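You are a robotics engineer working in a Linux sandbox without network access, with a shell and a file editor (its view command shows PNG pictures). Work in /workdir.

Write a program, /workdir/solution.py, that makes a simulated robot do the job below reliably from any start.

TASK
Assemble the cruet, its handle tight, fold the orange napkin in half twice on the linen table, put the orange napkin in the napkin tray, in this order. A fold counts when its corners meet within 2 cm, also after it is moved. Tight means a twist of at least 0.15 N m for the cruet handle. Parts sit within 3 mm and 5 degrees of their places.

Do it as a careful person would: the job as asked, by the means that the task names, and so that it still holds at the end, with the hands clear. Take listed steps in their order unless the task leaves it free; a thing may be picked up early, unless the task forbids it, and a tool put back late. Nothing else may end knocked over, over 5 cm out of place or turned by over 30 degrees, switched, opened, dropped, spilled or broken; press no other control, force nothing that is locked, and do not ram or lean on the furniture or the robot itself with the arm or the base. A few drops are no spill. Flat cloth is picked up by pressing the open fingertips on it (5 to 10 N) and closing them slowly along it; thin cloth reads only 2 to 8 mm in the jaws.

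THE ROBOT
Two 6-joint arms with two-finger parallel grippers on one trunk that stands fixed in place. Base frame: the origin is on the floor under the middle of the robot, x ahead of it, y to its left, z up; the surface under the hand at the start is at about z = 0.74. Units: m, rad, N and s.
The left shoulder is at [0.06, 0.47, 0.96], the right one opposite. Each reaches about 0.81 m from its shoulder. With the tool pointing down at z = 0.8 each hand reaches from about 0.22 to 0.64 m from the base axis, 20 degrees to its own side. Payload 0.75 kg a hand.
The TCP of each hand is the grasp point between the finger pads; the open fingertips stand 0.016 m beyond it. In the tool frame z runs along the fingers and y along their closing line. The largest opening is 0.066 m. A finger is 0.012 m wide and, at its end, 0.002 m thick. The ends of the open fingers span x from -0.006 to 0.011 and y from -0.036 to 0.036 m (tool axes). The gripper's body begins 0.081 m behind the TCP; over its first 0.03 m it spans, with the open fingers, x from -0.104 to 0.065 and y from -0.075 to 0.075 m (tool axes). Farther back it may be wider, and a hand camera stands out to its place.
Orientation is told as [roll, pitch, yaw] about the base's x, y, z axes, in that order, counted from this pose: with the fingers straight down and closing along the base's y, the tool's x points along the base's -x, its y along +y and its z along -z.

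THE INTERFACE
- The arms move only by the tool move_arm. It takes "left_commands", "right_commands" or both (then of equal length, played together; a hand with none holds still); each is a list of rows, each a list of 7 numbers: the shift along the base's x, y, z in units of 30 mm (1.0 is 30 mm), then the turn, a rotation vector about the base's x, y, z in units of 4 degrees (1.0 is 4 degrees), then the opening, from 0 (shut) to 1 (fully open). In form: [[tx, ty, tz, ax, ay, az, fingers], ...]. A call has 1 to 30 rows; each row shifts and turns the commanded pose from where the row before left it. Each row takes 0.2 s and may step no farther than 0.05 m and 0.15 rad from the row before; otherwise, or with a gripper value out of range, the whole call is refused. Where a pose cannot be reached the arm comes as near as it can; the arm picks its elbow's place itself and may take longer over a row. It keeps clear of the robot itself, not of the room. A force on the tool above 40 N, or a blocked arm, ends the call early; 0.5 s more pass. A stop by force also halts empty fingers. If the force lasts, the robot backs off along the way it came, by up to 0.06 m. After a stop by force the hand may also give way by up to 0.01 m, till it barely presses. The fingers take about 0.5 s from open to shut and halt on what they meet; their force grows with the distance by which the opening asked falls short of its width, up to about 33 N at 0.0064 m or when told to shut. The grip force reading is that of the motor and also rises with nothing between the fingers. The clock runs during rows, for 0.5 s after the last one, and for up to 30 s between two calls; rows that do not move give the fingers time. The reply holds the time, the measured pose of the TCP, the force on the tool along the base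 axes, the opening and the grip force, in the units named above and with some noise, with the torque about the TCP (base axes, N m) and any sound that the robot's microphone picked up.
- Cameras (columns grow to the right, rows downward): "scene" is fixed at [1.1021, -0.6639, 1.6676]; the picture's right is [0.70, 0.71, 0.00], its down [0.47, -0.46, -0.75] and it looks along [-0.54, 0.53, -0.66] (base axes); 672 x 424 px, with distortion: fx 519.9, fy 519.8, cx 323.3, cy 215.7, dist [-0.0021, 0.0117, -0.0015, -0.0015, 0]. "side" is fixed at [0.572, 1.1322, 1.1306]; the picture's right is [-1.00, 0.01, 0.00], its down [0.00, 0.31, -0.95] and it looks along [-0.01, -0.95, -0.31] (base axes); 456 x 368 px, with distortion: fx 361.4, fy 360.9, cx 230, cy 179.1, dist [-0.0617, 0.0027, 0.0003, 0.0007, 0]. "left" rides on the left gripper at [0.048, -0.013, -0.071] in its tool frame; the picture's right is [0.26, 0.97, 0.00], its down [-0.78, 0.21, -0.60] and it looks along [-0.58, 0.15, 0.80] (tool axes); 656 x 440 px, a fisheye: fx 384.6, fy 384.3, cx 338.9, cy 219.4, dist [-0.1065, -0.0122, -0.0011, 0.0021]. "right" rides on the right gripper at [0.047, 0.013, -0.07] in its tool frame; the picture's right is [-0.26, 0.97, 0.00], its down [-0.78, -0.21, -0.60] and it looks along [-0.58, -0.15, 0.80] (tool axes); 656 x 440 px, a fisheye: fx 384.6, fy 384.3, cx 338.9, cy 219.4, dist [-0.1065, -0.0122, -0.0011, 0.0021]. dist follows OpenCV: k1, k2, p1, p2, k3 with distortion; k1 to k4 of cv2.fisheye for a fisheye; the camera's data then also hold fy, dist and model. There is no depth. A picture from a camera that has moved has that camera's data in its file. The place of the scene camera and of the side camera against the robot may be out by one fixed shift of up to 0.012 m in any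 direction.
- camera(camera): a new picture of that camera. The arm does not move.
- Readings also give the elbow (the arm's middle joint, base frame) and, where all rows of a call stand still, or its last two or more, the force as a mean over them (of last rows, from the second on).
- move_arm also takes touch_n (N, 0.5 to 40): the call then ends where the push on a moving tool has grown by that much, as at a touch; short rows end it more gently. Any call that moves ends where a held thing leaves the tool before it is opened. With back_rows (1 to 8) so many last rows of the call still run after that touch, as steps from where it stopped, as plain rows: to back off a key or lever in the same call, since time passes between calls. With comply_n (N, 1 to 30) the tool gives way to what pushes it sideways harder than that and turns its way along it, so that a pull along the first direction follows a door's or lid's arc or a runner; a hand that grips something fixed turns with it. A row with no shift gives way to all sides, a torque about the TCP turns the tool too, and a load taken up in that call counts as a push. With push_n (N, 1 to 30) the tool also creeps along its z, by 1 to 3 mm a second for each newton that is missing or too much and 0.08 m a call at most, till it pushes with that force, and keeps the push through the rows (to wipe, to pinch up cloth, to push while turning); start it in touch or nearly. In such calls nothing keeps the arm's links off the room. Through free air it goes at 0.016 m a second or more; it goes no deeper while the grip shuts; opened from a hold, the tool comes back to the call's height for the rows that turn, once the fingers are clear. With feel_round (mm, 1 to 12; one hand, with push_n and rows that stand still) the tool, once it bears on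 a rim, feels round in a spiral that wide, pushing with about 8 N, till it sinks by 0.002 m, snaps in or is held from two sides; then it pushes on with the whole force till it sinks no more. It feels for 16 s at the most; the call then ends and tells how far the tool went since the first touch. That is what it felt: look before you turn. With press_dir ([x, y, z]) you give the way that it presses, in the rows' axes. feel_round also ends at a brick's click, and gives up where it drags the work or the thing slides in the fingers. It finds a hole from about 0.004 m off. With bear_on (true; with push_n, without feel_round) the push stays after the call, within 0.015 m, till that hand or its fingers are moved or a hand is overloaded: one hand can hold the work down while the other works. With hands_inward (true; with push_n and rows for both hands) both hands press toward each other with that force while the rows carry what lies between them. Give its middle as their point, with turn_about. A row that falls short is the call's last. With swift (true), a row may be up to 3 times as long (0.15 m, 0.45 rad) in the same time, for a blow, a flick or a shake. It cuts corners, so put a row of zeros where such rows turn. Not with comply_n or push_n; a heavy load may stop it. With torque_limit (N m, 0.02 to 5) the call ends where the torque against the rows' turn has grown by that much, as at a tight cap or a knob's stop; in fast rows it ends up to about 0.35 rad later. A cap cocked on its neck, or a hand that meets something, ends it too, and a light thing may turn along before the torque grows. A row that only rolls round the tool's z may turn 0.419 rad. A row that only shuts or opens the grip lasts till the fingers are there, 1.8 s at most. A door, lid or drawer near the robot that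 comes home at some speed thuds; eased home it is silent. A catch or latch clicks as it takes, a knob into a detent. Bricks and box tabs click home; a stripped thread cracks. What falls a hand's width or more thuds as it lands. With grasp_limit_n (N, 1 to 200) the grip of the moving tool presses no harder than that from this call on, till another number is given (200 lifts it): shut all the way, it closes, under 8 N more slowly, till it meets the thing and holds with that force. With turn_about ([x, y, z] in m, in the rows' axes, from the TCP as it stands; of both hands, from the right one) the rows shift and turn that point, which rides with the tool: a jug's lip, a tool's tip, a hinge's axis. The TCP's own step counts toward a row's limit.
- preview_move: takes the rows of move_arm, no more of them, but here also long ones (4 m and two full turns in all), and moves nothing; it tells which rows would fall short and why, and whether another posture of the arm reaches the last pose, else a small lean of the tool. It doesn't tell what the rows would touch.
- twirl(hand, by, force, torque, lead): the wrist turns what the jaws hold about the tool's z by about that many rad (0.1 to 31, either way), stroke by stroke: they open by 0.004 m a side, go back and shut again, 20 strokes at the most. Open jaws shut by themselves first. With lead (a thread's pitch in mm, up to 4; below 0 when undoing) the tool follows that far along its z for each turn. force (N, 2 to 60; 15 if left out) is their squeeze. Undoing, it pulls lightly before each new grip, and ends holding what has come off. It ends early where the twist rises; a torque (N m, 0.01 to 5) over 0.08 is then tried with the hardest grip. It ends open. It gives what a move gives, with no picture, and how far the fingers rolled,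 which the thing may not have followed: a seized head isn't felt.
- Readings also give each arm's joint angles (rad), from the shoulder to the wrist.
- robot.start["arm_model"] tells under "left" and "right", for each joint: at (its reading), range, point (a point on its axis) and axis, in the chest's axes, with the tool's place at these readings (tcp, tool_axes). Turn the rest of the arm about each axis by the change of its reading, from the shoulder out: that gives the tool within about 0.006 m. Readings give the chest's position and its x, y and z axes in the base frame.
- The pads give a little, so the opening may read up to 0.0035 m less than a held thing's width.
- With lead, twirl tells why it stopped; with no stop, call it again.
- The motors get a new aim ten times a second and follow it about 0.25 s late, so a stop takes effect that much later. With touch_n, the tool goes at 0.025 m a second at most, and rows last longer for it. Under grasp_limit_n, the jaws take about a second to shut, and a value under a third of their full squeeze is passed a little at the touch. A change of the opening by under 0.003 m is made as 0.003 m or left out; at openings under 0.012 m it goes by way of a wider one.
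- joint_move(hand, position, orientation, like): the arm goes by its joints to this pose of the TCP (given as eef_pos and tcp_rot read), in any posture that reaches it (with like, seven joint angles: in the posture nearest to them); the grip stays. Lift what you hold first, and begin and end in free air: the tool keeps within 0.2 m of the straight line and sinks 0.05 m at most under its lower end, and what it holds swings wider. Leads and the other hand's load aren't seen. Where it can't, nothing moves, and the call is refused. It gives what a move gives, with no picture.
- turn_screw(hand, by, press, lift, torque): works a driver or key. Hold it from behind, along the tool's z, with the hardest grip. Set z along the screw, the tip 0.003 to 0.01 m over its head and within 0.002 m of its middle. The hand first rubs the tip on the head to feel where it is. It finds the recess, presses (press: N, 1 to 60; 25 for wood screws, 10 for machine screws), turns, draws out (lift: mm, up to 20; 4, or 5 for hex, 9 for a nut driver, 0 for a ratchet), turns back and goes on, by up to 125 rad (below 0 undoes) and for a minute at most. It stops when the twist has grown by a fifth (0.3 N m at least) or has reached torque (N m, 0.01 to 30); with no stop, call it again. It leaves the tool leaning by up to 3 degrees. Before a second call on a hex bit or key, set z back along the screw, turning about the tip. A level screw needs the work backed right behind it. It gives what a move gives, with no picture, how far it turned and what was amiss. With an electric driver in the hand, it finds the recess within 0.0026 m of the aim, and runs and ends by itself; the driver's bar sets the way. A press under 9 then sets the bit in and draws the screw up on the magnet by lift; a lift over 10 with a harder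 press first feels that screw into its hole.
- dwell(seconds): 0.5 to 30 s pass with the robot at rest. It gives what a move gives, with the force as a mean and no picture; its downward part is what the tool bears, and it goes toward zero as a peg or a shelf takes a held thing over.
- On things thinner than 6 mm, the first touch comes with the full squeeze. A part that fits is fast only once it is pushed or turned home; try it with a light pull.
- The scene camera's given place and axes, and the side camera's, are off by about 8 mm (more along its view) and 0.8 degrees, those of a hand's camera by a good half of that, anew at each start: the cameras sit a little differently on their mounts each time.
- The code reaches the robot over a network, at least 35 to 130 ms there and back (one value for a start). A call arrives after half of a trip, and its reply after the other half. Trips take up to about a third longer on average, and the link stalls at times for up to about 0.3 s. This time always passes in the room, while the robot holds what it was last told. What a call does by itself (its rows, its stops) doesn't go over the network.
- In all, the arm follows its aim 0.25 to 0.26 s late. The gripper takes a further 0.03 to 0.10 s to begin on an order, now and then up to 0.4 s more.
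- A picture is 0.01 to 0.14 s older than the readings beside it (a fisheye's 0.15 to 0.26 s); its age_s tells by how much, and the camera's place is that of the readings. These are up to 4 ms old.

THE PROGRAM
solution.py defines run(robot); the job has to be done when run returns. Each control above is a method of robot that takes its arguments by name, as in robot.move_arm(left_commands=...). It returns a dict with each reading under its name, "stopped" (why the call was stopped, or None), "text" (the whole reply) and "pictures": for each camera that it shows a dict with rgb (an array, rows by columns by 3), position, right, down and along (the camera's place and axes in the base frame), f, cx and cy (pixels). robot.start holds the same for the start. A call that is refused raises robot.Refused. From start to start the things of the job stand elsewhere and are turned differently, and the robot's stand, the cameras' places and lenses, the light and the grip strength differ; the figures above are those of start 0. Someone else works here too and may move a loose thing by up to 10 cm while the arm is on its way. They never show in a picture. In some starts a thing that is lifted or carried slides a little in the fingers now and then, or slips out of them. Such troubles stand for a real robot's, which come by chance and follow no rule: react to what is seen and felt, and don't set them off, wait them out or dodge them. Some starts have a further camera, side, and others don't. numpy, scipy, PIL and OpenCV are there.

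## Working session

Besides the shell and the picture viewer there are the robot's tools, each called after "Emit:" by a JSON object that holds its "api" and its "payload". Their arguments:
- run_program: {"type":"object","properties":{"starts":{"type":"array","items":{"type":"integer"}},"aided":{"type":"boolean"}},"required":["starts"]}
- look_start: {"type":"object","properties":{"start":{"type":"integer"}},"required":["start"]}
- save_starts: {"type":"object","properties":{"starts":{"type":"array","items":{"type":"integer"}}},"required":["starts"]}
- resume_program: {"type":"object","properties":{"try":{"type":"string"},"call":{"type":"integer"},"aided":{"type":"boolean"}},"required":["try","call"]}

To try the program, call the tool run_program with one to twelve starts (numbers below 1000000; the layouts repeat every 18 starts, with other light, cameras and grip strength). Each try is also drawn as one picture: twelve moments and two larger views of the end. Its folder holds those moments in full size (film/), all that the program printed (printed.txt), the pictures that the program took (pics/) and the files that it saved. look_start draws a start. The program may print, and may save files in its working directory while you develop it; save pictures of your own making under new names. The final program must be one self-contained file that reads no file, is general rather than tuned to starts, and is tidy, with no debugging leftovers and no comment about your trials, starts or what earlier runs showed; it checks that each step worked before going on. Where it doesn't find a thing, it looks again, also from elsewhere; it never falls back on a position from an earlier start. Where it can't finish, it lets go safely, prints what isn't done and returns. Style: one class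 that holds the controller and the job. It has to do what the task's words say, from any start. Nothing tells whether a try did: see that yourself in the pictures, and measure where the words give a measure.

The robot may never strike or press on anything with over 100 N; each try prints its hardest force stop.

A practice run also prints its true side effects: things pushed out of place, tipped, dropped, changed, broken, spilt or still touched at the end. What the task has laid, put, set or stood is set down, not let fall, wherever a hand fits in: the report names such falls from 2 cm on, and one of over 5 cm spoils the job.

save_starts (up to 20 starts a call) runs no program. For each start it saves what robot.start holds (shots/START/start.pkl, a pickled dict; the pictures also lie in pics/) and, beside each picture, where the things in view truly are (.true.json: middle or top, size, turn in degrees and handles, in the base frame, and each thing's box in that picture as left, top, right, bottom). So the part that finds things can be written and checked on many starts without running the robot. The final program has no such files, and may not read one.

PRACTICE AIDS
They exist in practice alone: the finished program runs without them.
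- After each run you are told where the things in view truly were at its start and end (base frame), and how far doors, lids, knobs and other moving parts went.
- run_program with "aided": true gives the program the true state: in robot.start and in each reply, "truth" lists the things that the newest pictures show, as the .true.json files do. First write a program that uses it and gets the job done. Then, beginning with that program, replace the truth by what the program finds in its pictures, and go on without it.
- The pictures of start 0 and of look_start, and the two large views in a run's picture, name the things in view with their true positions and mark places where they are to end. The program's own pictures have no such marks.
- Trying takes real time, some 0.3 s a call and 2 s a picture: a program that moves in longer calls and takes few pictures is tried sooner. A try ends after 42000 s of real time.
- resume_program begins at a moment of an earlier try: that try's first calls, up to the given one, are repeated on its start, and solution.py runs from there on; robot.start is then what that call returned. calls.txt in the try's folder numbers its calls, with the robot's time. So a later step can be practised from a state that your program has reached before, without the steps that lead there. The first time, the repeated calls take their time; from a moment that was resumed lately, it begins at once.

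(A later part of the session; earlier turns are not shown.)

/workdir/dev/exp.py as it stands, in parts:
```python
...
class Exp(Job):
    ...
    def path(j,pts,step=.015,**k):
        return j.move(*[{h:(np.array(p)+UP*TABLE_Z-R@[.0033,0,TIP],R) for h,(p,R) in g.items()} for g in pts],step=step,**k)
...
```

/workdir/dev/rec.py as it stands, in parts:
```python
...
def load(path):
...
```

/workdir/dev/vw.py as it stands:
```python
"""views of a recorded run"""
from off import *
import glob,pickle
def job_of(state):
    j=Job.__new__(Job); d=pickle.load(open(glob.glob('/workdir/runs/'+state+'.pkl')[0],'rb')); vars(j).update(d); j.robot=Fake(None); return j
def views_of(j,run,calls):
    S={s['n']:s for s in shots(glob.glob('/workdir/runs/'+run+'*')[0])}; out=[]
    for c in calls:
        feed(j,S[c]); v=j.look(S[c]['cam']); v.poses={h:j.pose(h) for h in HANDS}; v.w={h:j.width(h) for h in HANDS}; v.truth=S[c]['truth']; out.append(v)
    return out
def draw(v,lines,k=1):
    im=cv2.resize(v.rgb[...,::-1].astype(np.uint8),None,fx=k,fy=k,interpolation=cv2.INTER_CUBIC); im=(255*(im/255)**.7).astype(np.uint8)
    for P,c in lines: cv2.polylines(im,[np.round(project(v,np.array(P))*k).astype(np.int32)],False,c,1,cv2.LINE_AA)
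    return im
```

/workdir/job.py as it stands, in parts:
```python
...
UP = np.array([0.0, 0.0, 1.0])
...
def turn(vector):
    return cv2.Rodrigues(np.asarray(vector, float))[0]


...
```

```bash
cd /workdir && cat src/10_head.py
```

```text
"""Assemble the cruet, fold the orange napkin twice and lay it in the napkin tray."""
import re
from itertools import cycle, repeat
from types import SimpleNamespace as Record

import cv2
import numpy as np
from scipy.optimize import least_squares
from scipy.spatial.transform import Rotation

HANDS = ("left", "right")
UP = np.array([0.0, 0.0, 1.0])
UPRIGHT = np.eye(3)
FINGERS_DOWN = np.diag([-1.0, 1.0, -1.0])
JOINTS = [0, 1, 3, 4, 5, 6]           # the readings that belong to real joints
OPENING = 0.066
TIP = 0.016                           # fingertips beyond the TCP
TIPS = np.array([0.0033, 0, TIP])     # their middle, in the tool frame
TABLE_Z = 0.74
TRAY_Z = TABLE_Z + 0.004              # floor of the cruet tray
CLOTH_Z = TABLE_Z + 0.001
SIDE = {"left": 1, "right": -1}

# A joint rests off its aim by its sag and its friction; both grow with gravity's lever (m).
SAG = np.array([0.0, 0.026, 0.018, 0.063, 0.040, 0.0])
FRICTION = np.array([0.0045, 0.001, 0.0, 0.0033, 0.0024, 0.0057])
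FRICTION_BY_LEVER = np.array([0.0, 0.0154, 0.028, 0.058, 0.018, 0.0])

# How far an arm may be from its model (joints, shift, base tilt, turn of its camera), and the scene camera.
ARM_DOUBT = np.r_[np.radians([1.2, 0.5, 0.5, 3, 3, 3]), [0.004] * 3, np.radians([0.3, 0.3, 0.4, 0.4, 0.4])]
SCENE_DOUBT = np.r_[[0.01] * 3, [0.012] * 3]

# How far a thing's place (3) and turn (3) may be from where it is expected.
ROUGH = [0.02, 0.02, 0.01, 0.06, 0.06, 0.2]
STANDING = [0.01, 0.01, 0.0015, 0.002, 0.002, 0.1]
FALLEN = [0.01, 0.01, 0.001, 0.015, 0.015, 0.2]
GRIPPED = [0.005, 0.001, 0.005, 0.004, 0.04, 0.001]

# Merits of a match between a shape and a picture.
LIKELY, SURE = 0.45, 0.6
NO_MATCH = Record(merit=0.0)

# Straight edges of a finger's silhouette and two convex blocks that cover it:
# tool frame, y counted outward from the pad.
FINGER_EDGES = np.array([[(15.48, 17.39, -20), (8.2, 1.69, 16)],
                         [(7.5, 0.07, 15.86), (-1, 0.07, 15.86)],
                         [(-1.62, 0.07, 15.86), (-15.74, 3.94, -25)]]) / 1000
FINGER_BLOCKS = np.array([
    [(8.5, 0, 16), (-2, 0, 16), (8.5, 2, 16), (-2, 2, 16),
     (20, 5, -42), (20, 28, -42), (-22, 5, -42), (-22, 28, -42)],
    [(-22, 5, -42), (-22, 30, -42), (28, 6, -45), (28, 32, -45),
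     (28, 7, -64), (28, 32, -64), (-32, 8, -70), (-32, 45, -70)]]) / 1000


def turned_shape(solids, circles, rims=()):
    """A thing made of upright tubes (x, y, inner r, outer r, z0, z1) with circular edges (x, y, r, z)."""
    return Record(solids=np.array(solids) / 1000, circles=np.array([*rims, *circles]) / 1000, rims=len(rims))


def cruet_part(colour, seat, height, grip_z, waist, shape, profile):
    """seat: its place on the stand; grip_z, waist: the heights at which it is gripped standing and fallen over;
    shape, profile: its edges from above and from the side."""
    return Record(colour=colour, seat=np.array(seat), height=height, grip_z=grip_z, waist=waist,
                  shape=shape, profile=profile, radius=shape.solids[0, 3])


def pot(colour, x, y, r):
    body, shoulder, cap = (0, 0, 0, r, 0, 46), (0, 0, 0, 0.9 * r, 47, 50.5), (0, 0, 0, 0.8 * r, 52, 58)
    cap_edges = [(0, 0, 0.8 * r, 58), (0, 0, 0.8 * r, 52)]
    return cruet_part(colour, (x, y, 0.012), 0.062, 0.02, 0.025,
                      turned_shape([body, cap], cap_edges + [(0, 0, r, 46), (0, 0, r, 1.3)]),
                      turned_shape([body, shoulder, cap], cap_edges + [(0, 0, r, 0.8)]))


COLUMN = turned_shape([(0, 0, 0, 10.3, 0, 55)], [(0, 0, 10.3, 55), (0, 0, 3.1, 55), (0, 0, 10.3, 0)])
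HANDLE = turned_shape([(0, 0, 0, 12.5, 20, 35.7), (0, 0, 0, 11, 0, 10.5), (0, 0, 0, 9, 36, 39)],
                      [(0, 0, 12.5, 35.7), (0, 0, 12.5, 20), (0, 0, 11, 10.5), (0, 0, 11, 0)])
HANDLE_PROFILE = turned_shape([(0, 0, 0, 12.7, 21.5, 36), (0, 0, 0, 10.8, 0, 12.3), (0, 0, 0, 4.5, 12.3, 19)],
                              [(0, 0, 12.7, 36), (0, 0, 12.7, 21.5), (0, 0, 10.8, 12.3), (0, 0, 10.8, 0)])
PARTS = {"column": cruet_part("brown", (0, 0, 0.012), 0.055, 0.02, 0.028, COLUMN, COLUMN),
         "handle": cruet_part("gold", (0, 0, 0.067), 0.041, 0.007, 0.026, HANDLE, HANDLE_PROFILE),
         "mustard": pot("gold", -0.0333, -0.0333, 23.9), "oregano": pot("green", -0.0333, 0.0333, 18.4),
         "pepper": pot("black", 0.0333, 0.0333, 20.9), "salt": pot("white", 0.0333, -0.0333, 16)}
POTS = ("mustard", "oregano", "pepper", "salt")
RINGS = [(*PARTS[name].seat[:2] * 1000, PARTS[name].radius * 1000 + 4) for name in POTS]
RING_Z = 0.024
ROD_Z = 0.078
THREAD_Z = 0.070
CLEAR_Z = TRAY_Z + ROD_Z + 0.013      # above all of the cruet but its fitted handle
STAND_RADIUS = 0.0764
STAND = turned_shape(
    [(0, 0, 0, 76.4, 9, 12), (0, 0, 0, 2.8, 12, 76)] + [(x, y, r - 3.5, r, 12, 24) for x, y, r in RINGS],
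    [(0, 0, 76.4, 12.3)] + [(x, y, r - inset, z) for x, y, r in RINGS for inset, z in ((3.5, 24), (0, 12.3), (3.5, 12))],
    [(x, y, r, 24) for x, y, r in RINGS])
BRASS = np.array([0.3, 0.7, -0.8])    # colour weights under which a ring's rim stands out

# Where a fallen part is stood up again: on the open table, with the hand tipping square to the arm.
RIGHTING = Record(origin=np.array([0.42, -0.06, CLOTH_Z]), yaw=-0.72, lean=0.87)

# Strokes that screw the handle on; for the last one the pads, which hold best, lie on its knob.
RUN_DOWN = Record(angle=4.0, step=0.135, grip_z=0.01, push=0.003, torque=0.06)
NIP_UP = Record(angle=0.6, step=0.03, grip_z=0.022, push=0.007, torque=0.22)
TIGHT = 0.15

HALF = 0.177                          # of the napkin's side
RIM, RIM_Z = 0.23, TABLE_Z + 0.03     # the napkin tray's rim

# Where the arms reach well: the middle of the open napkin's near hem and of the folded one's, each facing
# into the cloth, and the point to which the strip's end is drawn before it is turned over.
OPEN_HEM = Record(origin=np.array([0.352, -0.01, CLOTH_Z]), yaw=0.0)
FOLDED_HEM = Record(origin=np.array([0.456, -0.1, CLOTH_Z]), yaw=0.94)
FAR_END = Record(origin=np.array([0.48, -0.05, CLOTH_Z]), yaw=-0.25)
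STRIP = 0.168

# How the napkin lies after no, one and two folds.
SPREAD = Record(name="open", size=(2 * HALF, 2 * HALF), yaw=OPEN_HEM.yaw)
HALVED = Record(name="folded in half", size=(2 * HALF, HALF), yaw=FOLDED_HEM.yaw - np.pi / 2)
QUARTERED = Record(name="folded twice", size=(HALF, HALF), yaw=FAR_END.yaw)

# Cloth gives as it is laid, so a held hem is aimed this far off the lower one (ahead, left, turn), and a held end
# with its left fingers this far off the lower end's open corners.
HEM_AIM = (-0.003, 0.0, -0.013)
END_AIM = (0.008, 0.146)


def under(slants, rolls, gap=0.03, opening=0.06, height=0.005, grip=(0.025, 0.024), swivel=0.0, lean=0.0,
          pitch=0.78, spin=0.0):
    """A way to slip the lower finger under a raised hem.

    slants, rolls: of the hand against the hem, as it enters and as it grips; gap: from the raised point;
    height: of the lower finger's tip; grip: how far from the corner's two edges; swivel: further slant for the grip;
    lean: of the hand as it looks for the corner; pitch, spin: of the tool."""
    return Record(**locals())


UNDER_PLEAT = under((0.65, 0.25), (0.5, 0.0), opening=0.055)
UNDER_CORNER = under((0.78, 0.3), (0.6, 0.0), gap=0.074, opening=OPENING, height=0.007)
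UNDER_FOLD = under((0.7, 0.5), (0.8, 0.0), gap=0.008, height=0.007, grip=(0.022, 0.024), swivel=0.65)
UNDER_PAIR = under((0.79, 0.79), (0.55, 0.55), grip=(0.022, 0.024), lean=0.35, pitch=0.7, spin=np.pi)
UNDER_SIDE = under((0.28, 0.0), (0.35, 0.0), opening=0.055, grip=(0.028, 0.085), spin=np.pi)

# Tilts of the open and the shut hand with which the first fold is scooped up, in turn until both layers come.
BITES = ((0.01, 0.05), (0.035, 0.08), (-0.015, 0.025))

# Paths of the fingertips (ahead, height, pitch and the left hand's roll), with a look before each new leg.
LAYING_OUT = ((-0.02, 0.342), (0.06, 0.292), (0.16, 0.19, 0.1))
LAYING_BACK = ((0.175, 0.128, 0.2), (0.125, 0.09, 0.5), (0.065, 0.035, 0.4, 0.1))
LAYING_ANEW = ((0.1, 0.085, 0.4), (0.165, 0.16, 0.15), (0.165, 0.135, 0.2), (0.12, 0.1, 0.5), (0.065, 0.043, 0.4, 0.1))
LAYING_DOWN = ((0.029, 0.012, 0.15),)
FLIPPING = (((-0.205, 0.17, -0.15),),
            ((-0.168, 0.158, -0.35), (-0.1, 0.092, -0.5), (-0.07, 0.06, -0.5)),
            ((-0.038, 0.022, -0.55), (-0.024, 0.006, -0.55)))
CARRYING = ((-0.17, 0.085, 0.7), (-0.06, 0.08, 0.7), (0.02, 0.05, 0.6), (0.05, 0.014, 0.3))


class Unfinished(Exception):
    """A step that could not be done."""


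class Missed(Unfinished):
    """A try at the napkin that failed and may be made again."""
```

```bash
cd /workdir && cat tmp/g3.py tmp/g5.py && ls runs | tail -50 | tr '\n' ' ' && python3 tmp/g5.py $(ls runs | grep -E '^20[5-8]_') 2>&1 | tail -50
```

```text
import sys,re,glob,pickle,numpy as np
sys.path[:0]=['/workdir']
from job import turn,UP
f=lambda v:' '.join(f'{x:4.0f}' for x in v)
def truths(d):
    out={}
    with open(d+'/log.pkl','rb') as fh:
        while True:
            try: x=pickle.load(fh)
            except Exception: break
            if x[0]=='camera':
                for t in x[2].get('truth') or []:
                    if t['name']=='orange napkin' and 'own_corners' in t: out[x[2]['n']]=(np.array(t['own_corners']),t['top_z'])
    return out
print('run    0-3 before | w | d0 scoop   d3 scoop  | d0 lift        d3 lift       | T final gap')
for r in sys.argv[1:]:
  for d in sorted(glob.glob(f'/workdir/runs/{r}*')):
    T=open(d+'/out.txt').read()
    if 'SAVED pair' not in T or 'SAVED fold1' not in T: continue
    U=T[T.index('SAVED fold1'):]; n0=int(re.search(r'call (\d+)',U)[1]); m=re.search(r'\[(\d+)\] shut w\[(\d+)',U); n1=int(m[1])+1
    n2=int(re.search(r'\[(\d+)\] (fit|NO FIT|FAIL)',U[m.end():])[1]); C=truths(d); g=lambda n:C[max(k for k in C if k<=n)][0]*1e3
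    a,b,c=g(n0),g(n1),g(n2); e=a[2]-a[3]; M=turn(UP*np.arctan2(e[1],e[0]))
    s=re.findall(r'span (\S+) 3-2(\S+) 0-2(\S+) 1-2(\S+)',T); t=re.findall(r'tray .*gap (\d+)',T)
    print(d[-11:-8]+d[-2:],f(((a[0]-a[3])@M)[:2]),f'|{m[2]:>4}|',f(((b[0]-a[0])@M)[:2]),' ',f(((b[3]-a[3])@M)[:2]),'|',f((c[0]-b[0])@M),' ',f((c[3]-b[3])@M),'|',s and f(np.array(eval(s[0][2]))-eval(s[0][1])),t and t[-1])
import sys; sys.path[:0]=['/workdir/dev','/workdir']
from vw import *
import re
f=lambda v,p=0:' '.join(f'{x:{4+p}.{p}f}' for x in v)
def log(d):
    out={}
    with open(d+'/log.pkl','rb') as fh:
        while True:
            try: x=pickle.load(fh)
            except Exception: break
            if x[0] not in('note','start'): x[2].pop('pictures',None); out[x[2]['n']]=x
    return out
rows=[]
for r in sys.argv[1:]:
  for d in sorted(glob.glob(f'/workdir/runs/{r}*')):
    T=open(d+'/out.txt').read()
    if 'SAVED pair' not in T or 'SAVED fold1' not in T: continue
    U=T[T.index('SAVED fold1'):]; n0=int(re.search(r'call (\d+)',U)[1]); m=re.search(r'\[(\d+)\] shut w\[(\d+)',U); n1=int(m[1])
    n2=int(re.search(r'\[(\d+)\] (fit|NO FIT|FAIL)',U[m.end():])[1]); L=log(d); j=job_of(d[14:]+'/fold1')
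    def nap(n):
        for k in range(n,0,-1):
            t=L[k][0]=='camera' and tru(L[k][2].get('truth') or [],'orange napkin')
            if t: return t
    a,b,c=[np.array(nap(n)['own_corners'])*1e3 for n in (n0,n1+1,n2)]; e=a[2]-a[3]; M=turn(UP*np.arctan2(e[1],e[0]))
    k=n1
    while L[k][1]['left_commands'][0][6]<.5: k-=1
    nu=int(re.findall(r'\[(\d+)\] unmoved',U[:m.end()])[-1]); v=views_of(j,d[14:],[nu])[0]
    j.reading=L[k-1][2]; t=j.pose('left')[1]; pin=at_height(j.tips('left')-M[:,1]*j.width('left')/2,CLOTH_Z+.001)
    A=np.arange(0,.06,.0005)
    def reach(p,w):
        vo=cloth_votes(v,(p+A[:,None]*w)[None])[0]; c=A[vo>0].max(initial=0); o=A[(vo<0)&(A>c)].min(initial=1); return (c+o)*500 if o-c<.003 else np.nan
    dep=np.nanmedian([reach(pin+x*M[:,0],M[:,1]) for x in (-.008,-.004,0,.004)]); xx=np.nanmedian([reach(pin+y*M[:,1],-M[:,0]) for y in (.01,.015,.02,.025)])
    bad=((c[0]-c[3])@M)[1]-((a[0]-a[3])@M)[1]
    rows.append((dep if dep==dep else 99,' '.join([d[-11:-8]+d[-2:],f'depth {dep:.1f} x {xx:.1f} |',f(((a[0]-a[3])@M)[:2]),f'|{m[2]:>4} bad {bad:3.0f} d0',f(((b[0]-a[0])@M)[1:2]),'g',str(L[n1][2]['left_grasp_force']),'#'*int(bad/3)])))
for b,l in sorted(rows): print(l)
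194_start6 195_start5 196_start22 197_start26 198_start22 199_start26 200_start47 200_start48 200_start49 200_start50 200_start51 200_start52 200_start53 200_start54 201_start41 201_start47 201_start50 201_start51 201_start52 201_start54 202_start50 203_start50 204_start50 204_start52 204_start54 204_start55 204_start56 204_start57 205_start54 206_start54 207_start55 207_start58 207_start59 207_start60 207_start61 207_start62 207_start63 207_start64 208_start65 208_start66 208_start67 208_start68 208_start69 208_start70 208_start71 208_start72 208_start73 208_start74 208_start75 208_start76 20760 depth 34.5 x 14.2 |    4   -6 |  22 bad   9 d0    3 g 11.4 ##
20870 depth 34.5 x 14.8 |    2   -2 |  61 bad   1 d0    3 g 3.1 
20865 depth 34.8 x 17.8 |    3   -5 |  19 bad   5 d0    1 g 29.9 #
20758 depth 35.0 x 16.2 |    3   -4 |  65 bad  22 d0    2 g 4.2 #######
20866 depth 35.0 x 19.2 |   -2   -3 |  36 bad   1 d0    1 g 32.8 
20872 depth 35.0 x 16.2 |   -2   -2 |  73 bad  15 d0    0 g 4.4 ####
20869 depth 35.2 x 16.2 |    2   -5 |  38 bad   8 d0    0 g 32.9 ##
20764 depth 35.8 x 20.2 |   -0   -3 |  61 bad   2 d0   -2 g 2.8 
20868 depth 35.8 x 17.2 |   -3    1 |  24 bad  18 d0   15 g 31.0 ######
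20871 depth 35.8 x 17.0 |    2   -5 |  73 bad   6 d0    7 g 22.9 ##
20875 depth 36.0 x 15.8 |    2   -2 |  32 bad  14 d0   15 g 4.9 ####
20759 depth 36.3 x 18.3 |    2   -5 |  25 bad  26 d0   31 g 22.1 ########
20867 depth 36.3 x 18.5 |   -1    2 |  23 bad  25 d0   26 g 32.9 ########
20874 depth 36.3 x 17.2 |    2    1 |  56 bad   6 d0    4 g 2.6 ##
20755 depth 36.8 x 17.0 |    5   -7 |  81 bad  20 d0   12 g 32.1 ######
20761 depth 36.8 x 17.8 |    2   -5 |  78 bad   6 d0    4 g 24.1 ##
20873 depth 37.5 x 16.8 |    2   -4 |  37 bad   4 d0   -3 g 32.9 #
20876 depth 37.8 x 17.2 |    4   -1 |  39 bad   3 d0    0 g 33.3 
20762 depth 39.2 x 18.5 |    2   -1 |  63 bad   1 d0   -5 g 3.5 
```

```bash
cd /workdir
cat > tmp/g6.py <<'E'
import sys,re,glob,pickle,numpy as np
sys.path[:0]=['/workdir']
from job import turn,UP
f=lambda v:' '.join(f'{x:3.0f}' for x in v)
def log(d):
    out={}
    with open(d+'/log.pkl','rb') as fh:
        while True:
            try: x=pickle.load(fh)
            except Exception: break
            if x[0] not in('note','start'): x[2].pop('pictures',None); out[x[2]['n']]=x
    return out
rows=[]
for r in sys.argv[1:]:
  for d in sorted(glob.glob(f'/workdir/runs/{r}*')):
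    T=open(d+'/out.txt').read()
    if 'SAVED pair' not in T or 'SAVED fold1' not in T: continue
    U=T[T.index('SAVED fold1'):]; n0=int(re.search(r'call (\d+)',U)[1]); m=re.search(r'\[(\d+)\] shut w\[(\d+)',U); n1=int(m[1])
    n2=int(re.search(r'\[(\d+)\] (fit|NO FIT|FAIL)',U[m.end():])[1]); L=log(d)
    def nap(n):
        for k in range(n,0,-1):
            for t in (L[k][0]=='camera' and L[k][2].get('truth') or []):
                if t['name']=='orange napkin': return t
    N=[nap(n) for n in (n0,n1+1,n2)]; a,b,c=[np.array(t['own_corners'])*1e3 for t in N]; e=a[2]-a[3]; M=turn(UP*np.arctan2(e[1],e[0]))
    y=lambda v:(v@M)[1]
    bad=y(c[0]-c[3])-y(a[0]-a[3]); wg=lambda n:f"{L[n][2]['left_grip_width']*1e3:.1f}/{L[n][2]['left_grasp_force']:2.0f}"
    k=n1
    while L[k][1]['left_commands'][0][6]<.5: k-=1
    rows.append((bad,' '.join([d[-11:-8]+d[-2:],f'bad {bad:3.0f} d',f([y(b[0]-a[0]),y(b[3]-a[3])]),'top',f([t['top_z']*1e3-740 for t in N[:2]]),'F',f([L[n][2]['left_wrist_force'][2] for n in (k-1,n1)]),wg(n1),wg(n1+2),wg(n2),'stop'*(n1-k)])))
for b,l in sorted(rows): print(l)
E
python3 tmp/g6.py 189 200 201 204 207 208; cat src/30_control.py | sed -n 1,200p | grep -n "def follow" -A48
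```

```text
104:    def follow(self, paths, rest=1, **options):
105-        """Lead the hands through true poses, one a row, with their joints' sag and friction made up for."""
106-        aims = {}
107-        for hand, path in paths.items():
108-            arm, angles, aims[hand] = self.arms[hand], self.angles(hand), []
109-            for pose in path:
110-                wanted = inverse(arm.true, pose, angles)
111-                arm.senses = np.clip(arm.senses + (wanted - angles) / 0.001, -1, 1)
112-                angles = wanted
113-                led = np.clip(angles + joint_lead(arm.read, angles, arm.senses), *(arm.ranges + [0.025, -0.025]).T)
114-                aims[hand].append(forward(arm.read, led)[:2])
115-            aims[hand] += aims[hand][-1:] * rest
116-        return self.send(aims, **options)
117-
118-    def move(self, *goals, step=0.025, **options):
119-        """Move in straight lines through goals, each a dict of a true pose for every hand that takes part."""
120-        paths = {hand: [self.pose(hand)] for hand in goals[0]}
121-        for goal in goals:
122-            count = max(max(norm(goal[hand][0] - path[-1][0]) / step,
123-                            norm(turn_vector(goal[hand][1] @ path[-1][1].T)) / 0.11) for hand, path in paths.items())
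124-            for hand, path in paths.items():
125-                path += between(path[-1], goal[hand], int(count) + 1)
126-        return self.follow({hand: path[1:] for hand, path in paths.items()}, **options)
127-
128-    def settle(self, hand, pose, point, within=0.0006):
129-        """Come down on a pose in the same way again and again, aiming off by the last miss of a point of the tool."""
130-        arm, (place, axes) = self.arms[hand], pose
131-        angles = inverse(arm.true, pose, self.angles(hand))
132-        arm.senses = np.where(inverse(arm.true, (place - 0.01 * UP, axes), angles) < angles, -1.0, 1.0)
133-        for attempt in range(8):
134-            angles = inverse(arm.true, (place, axes), angles)
135-            back = angles + joint_lead(arm.read, angles, -arm.senses) - 0.006 * arm.senses
136-            ahead = angles + joint_lead(arm.read, angles, arm.senses)
137-            self.send({hand: [forward(arm.read, back + (ahead - back) * t)[:2] for t in (0, 0, 0.6, 0.85, 1, 1)]})
138-            tcp, tool = self.pose(hand)
139-            miss = pose[0] - tcp + (pose[1] - tool) @ point
140-            if norm(miss * [1, 1, 0.3]) < within + 0.00005 * attempt:
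141-                break
142-            place = place + miss / min(attempt + 1.3, 3)
143-
144-    def lower(self, hand, depth, step=0.002, **options):
145-        """Shift the aim truly straight down, so that the joints keep their lead."""
146-        arm = self.arms[hand]
147-        aim = inverse(arm.read, arm.aim, self.angles(hand))
148-        tcp, tool = forward(arm.true, aim)[:2]
149-        path = between((tcp, tool), (tcp - depth * UP, tool), min(int(abs(depth) / step) + 1, 29))
150-        return self.send({hand: [forward(arm.read, inverse(arm.true, pose, aim))[:2] for pose in path + path[-1:]]},
151-                         **options)
152-Traceback (most recent call last):
  File "/workdir/tmp/g6.py", line 29, in <module>
    rows.append((bad,' '.join([d[-11:-8]+d[-2:],f'bad {bad:3.0f} d',f([y(b[0]-a[0]),y(b[3]-a[3])]),'top',f([t['top_z']*1e3-740 for t in N[:2]]),'F',f([L[n][2]['left_wrist_force'][2] for n in (k-1,n1)]),wg(n1),wg(n1+2),wg(n2),'stop'*(n1-k)])))
                                                                                                                                                                                                                          ~~^^^^
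  File "/workdir/tmp/g6.py", line 26, in <lambda>
    bad=y(c[0]-c[3])-y(a[0]-a[3]); wg=lambda n:f"{L[n][2]['left_grip_width']*1e3:.1f}/{L[n][2]['left_grasp_force']:2.0f}"
                                                  ~~~~~~~^^^^^^^^^^^^^^^^^^^
KeyError: 'left_grip_width'
```

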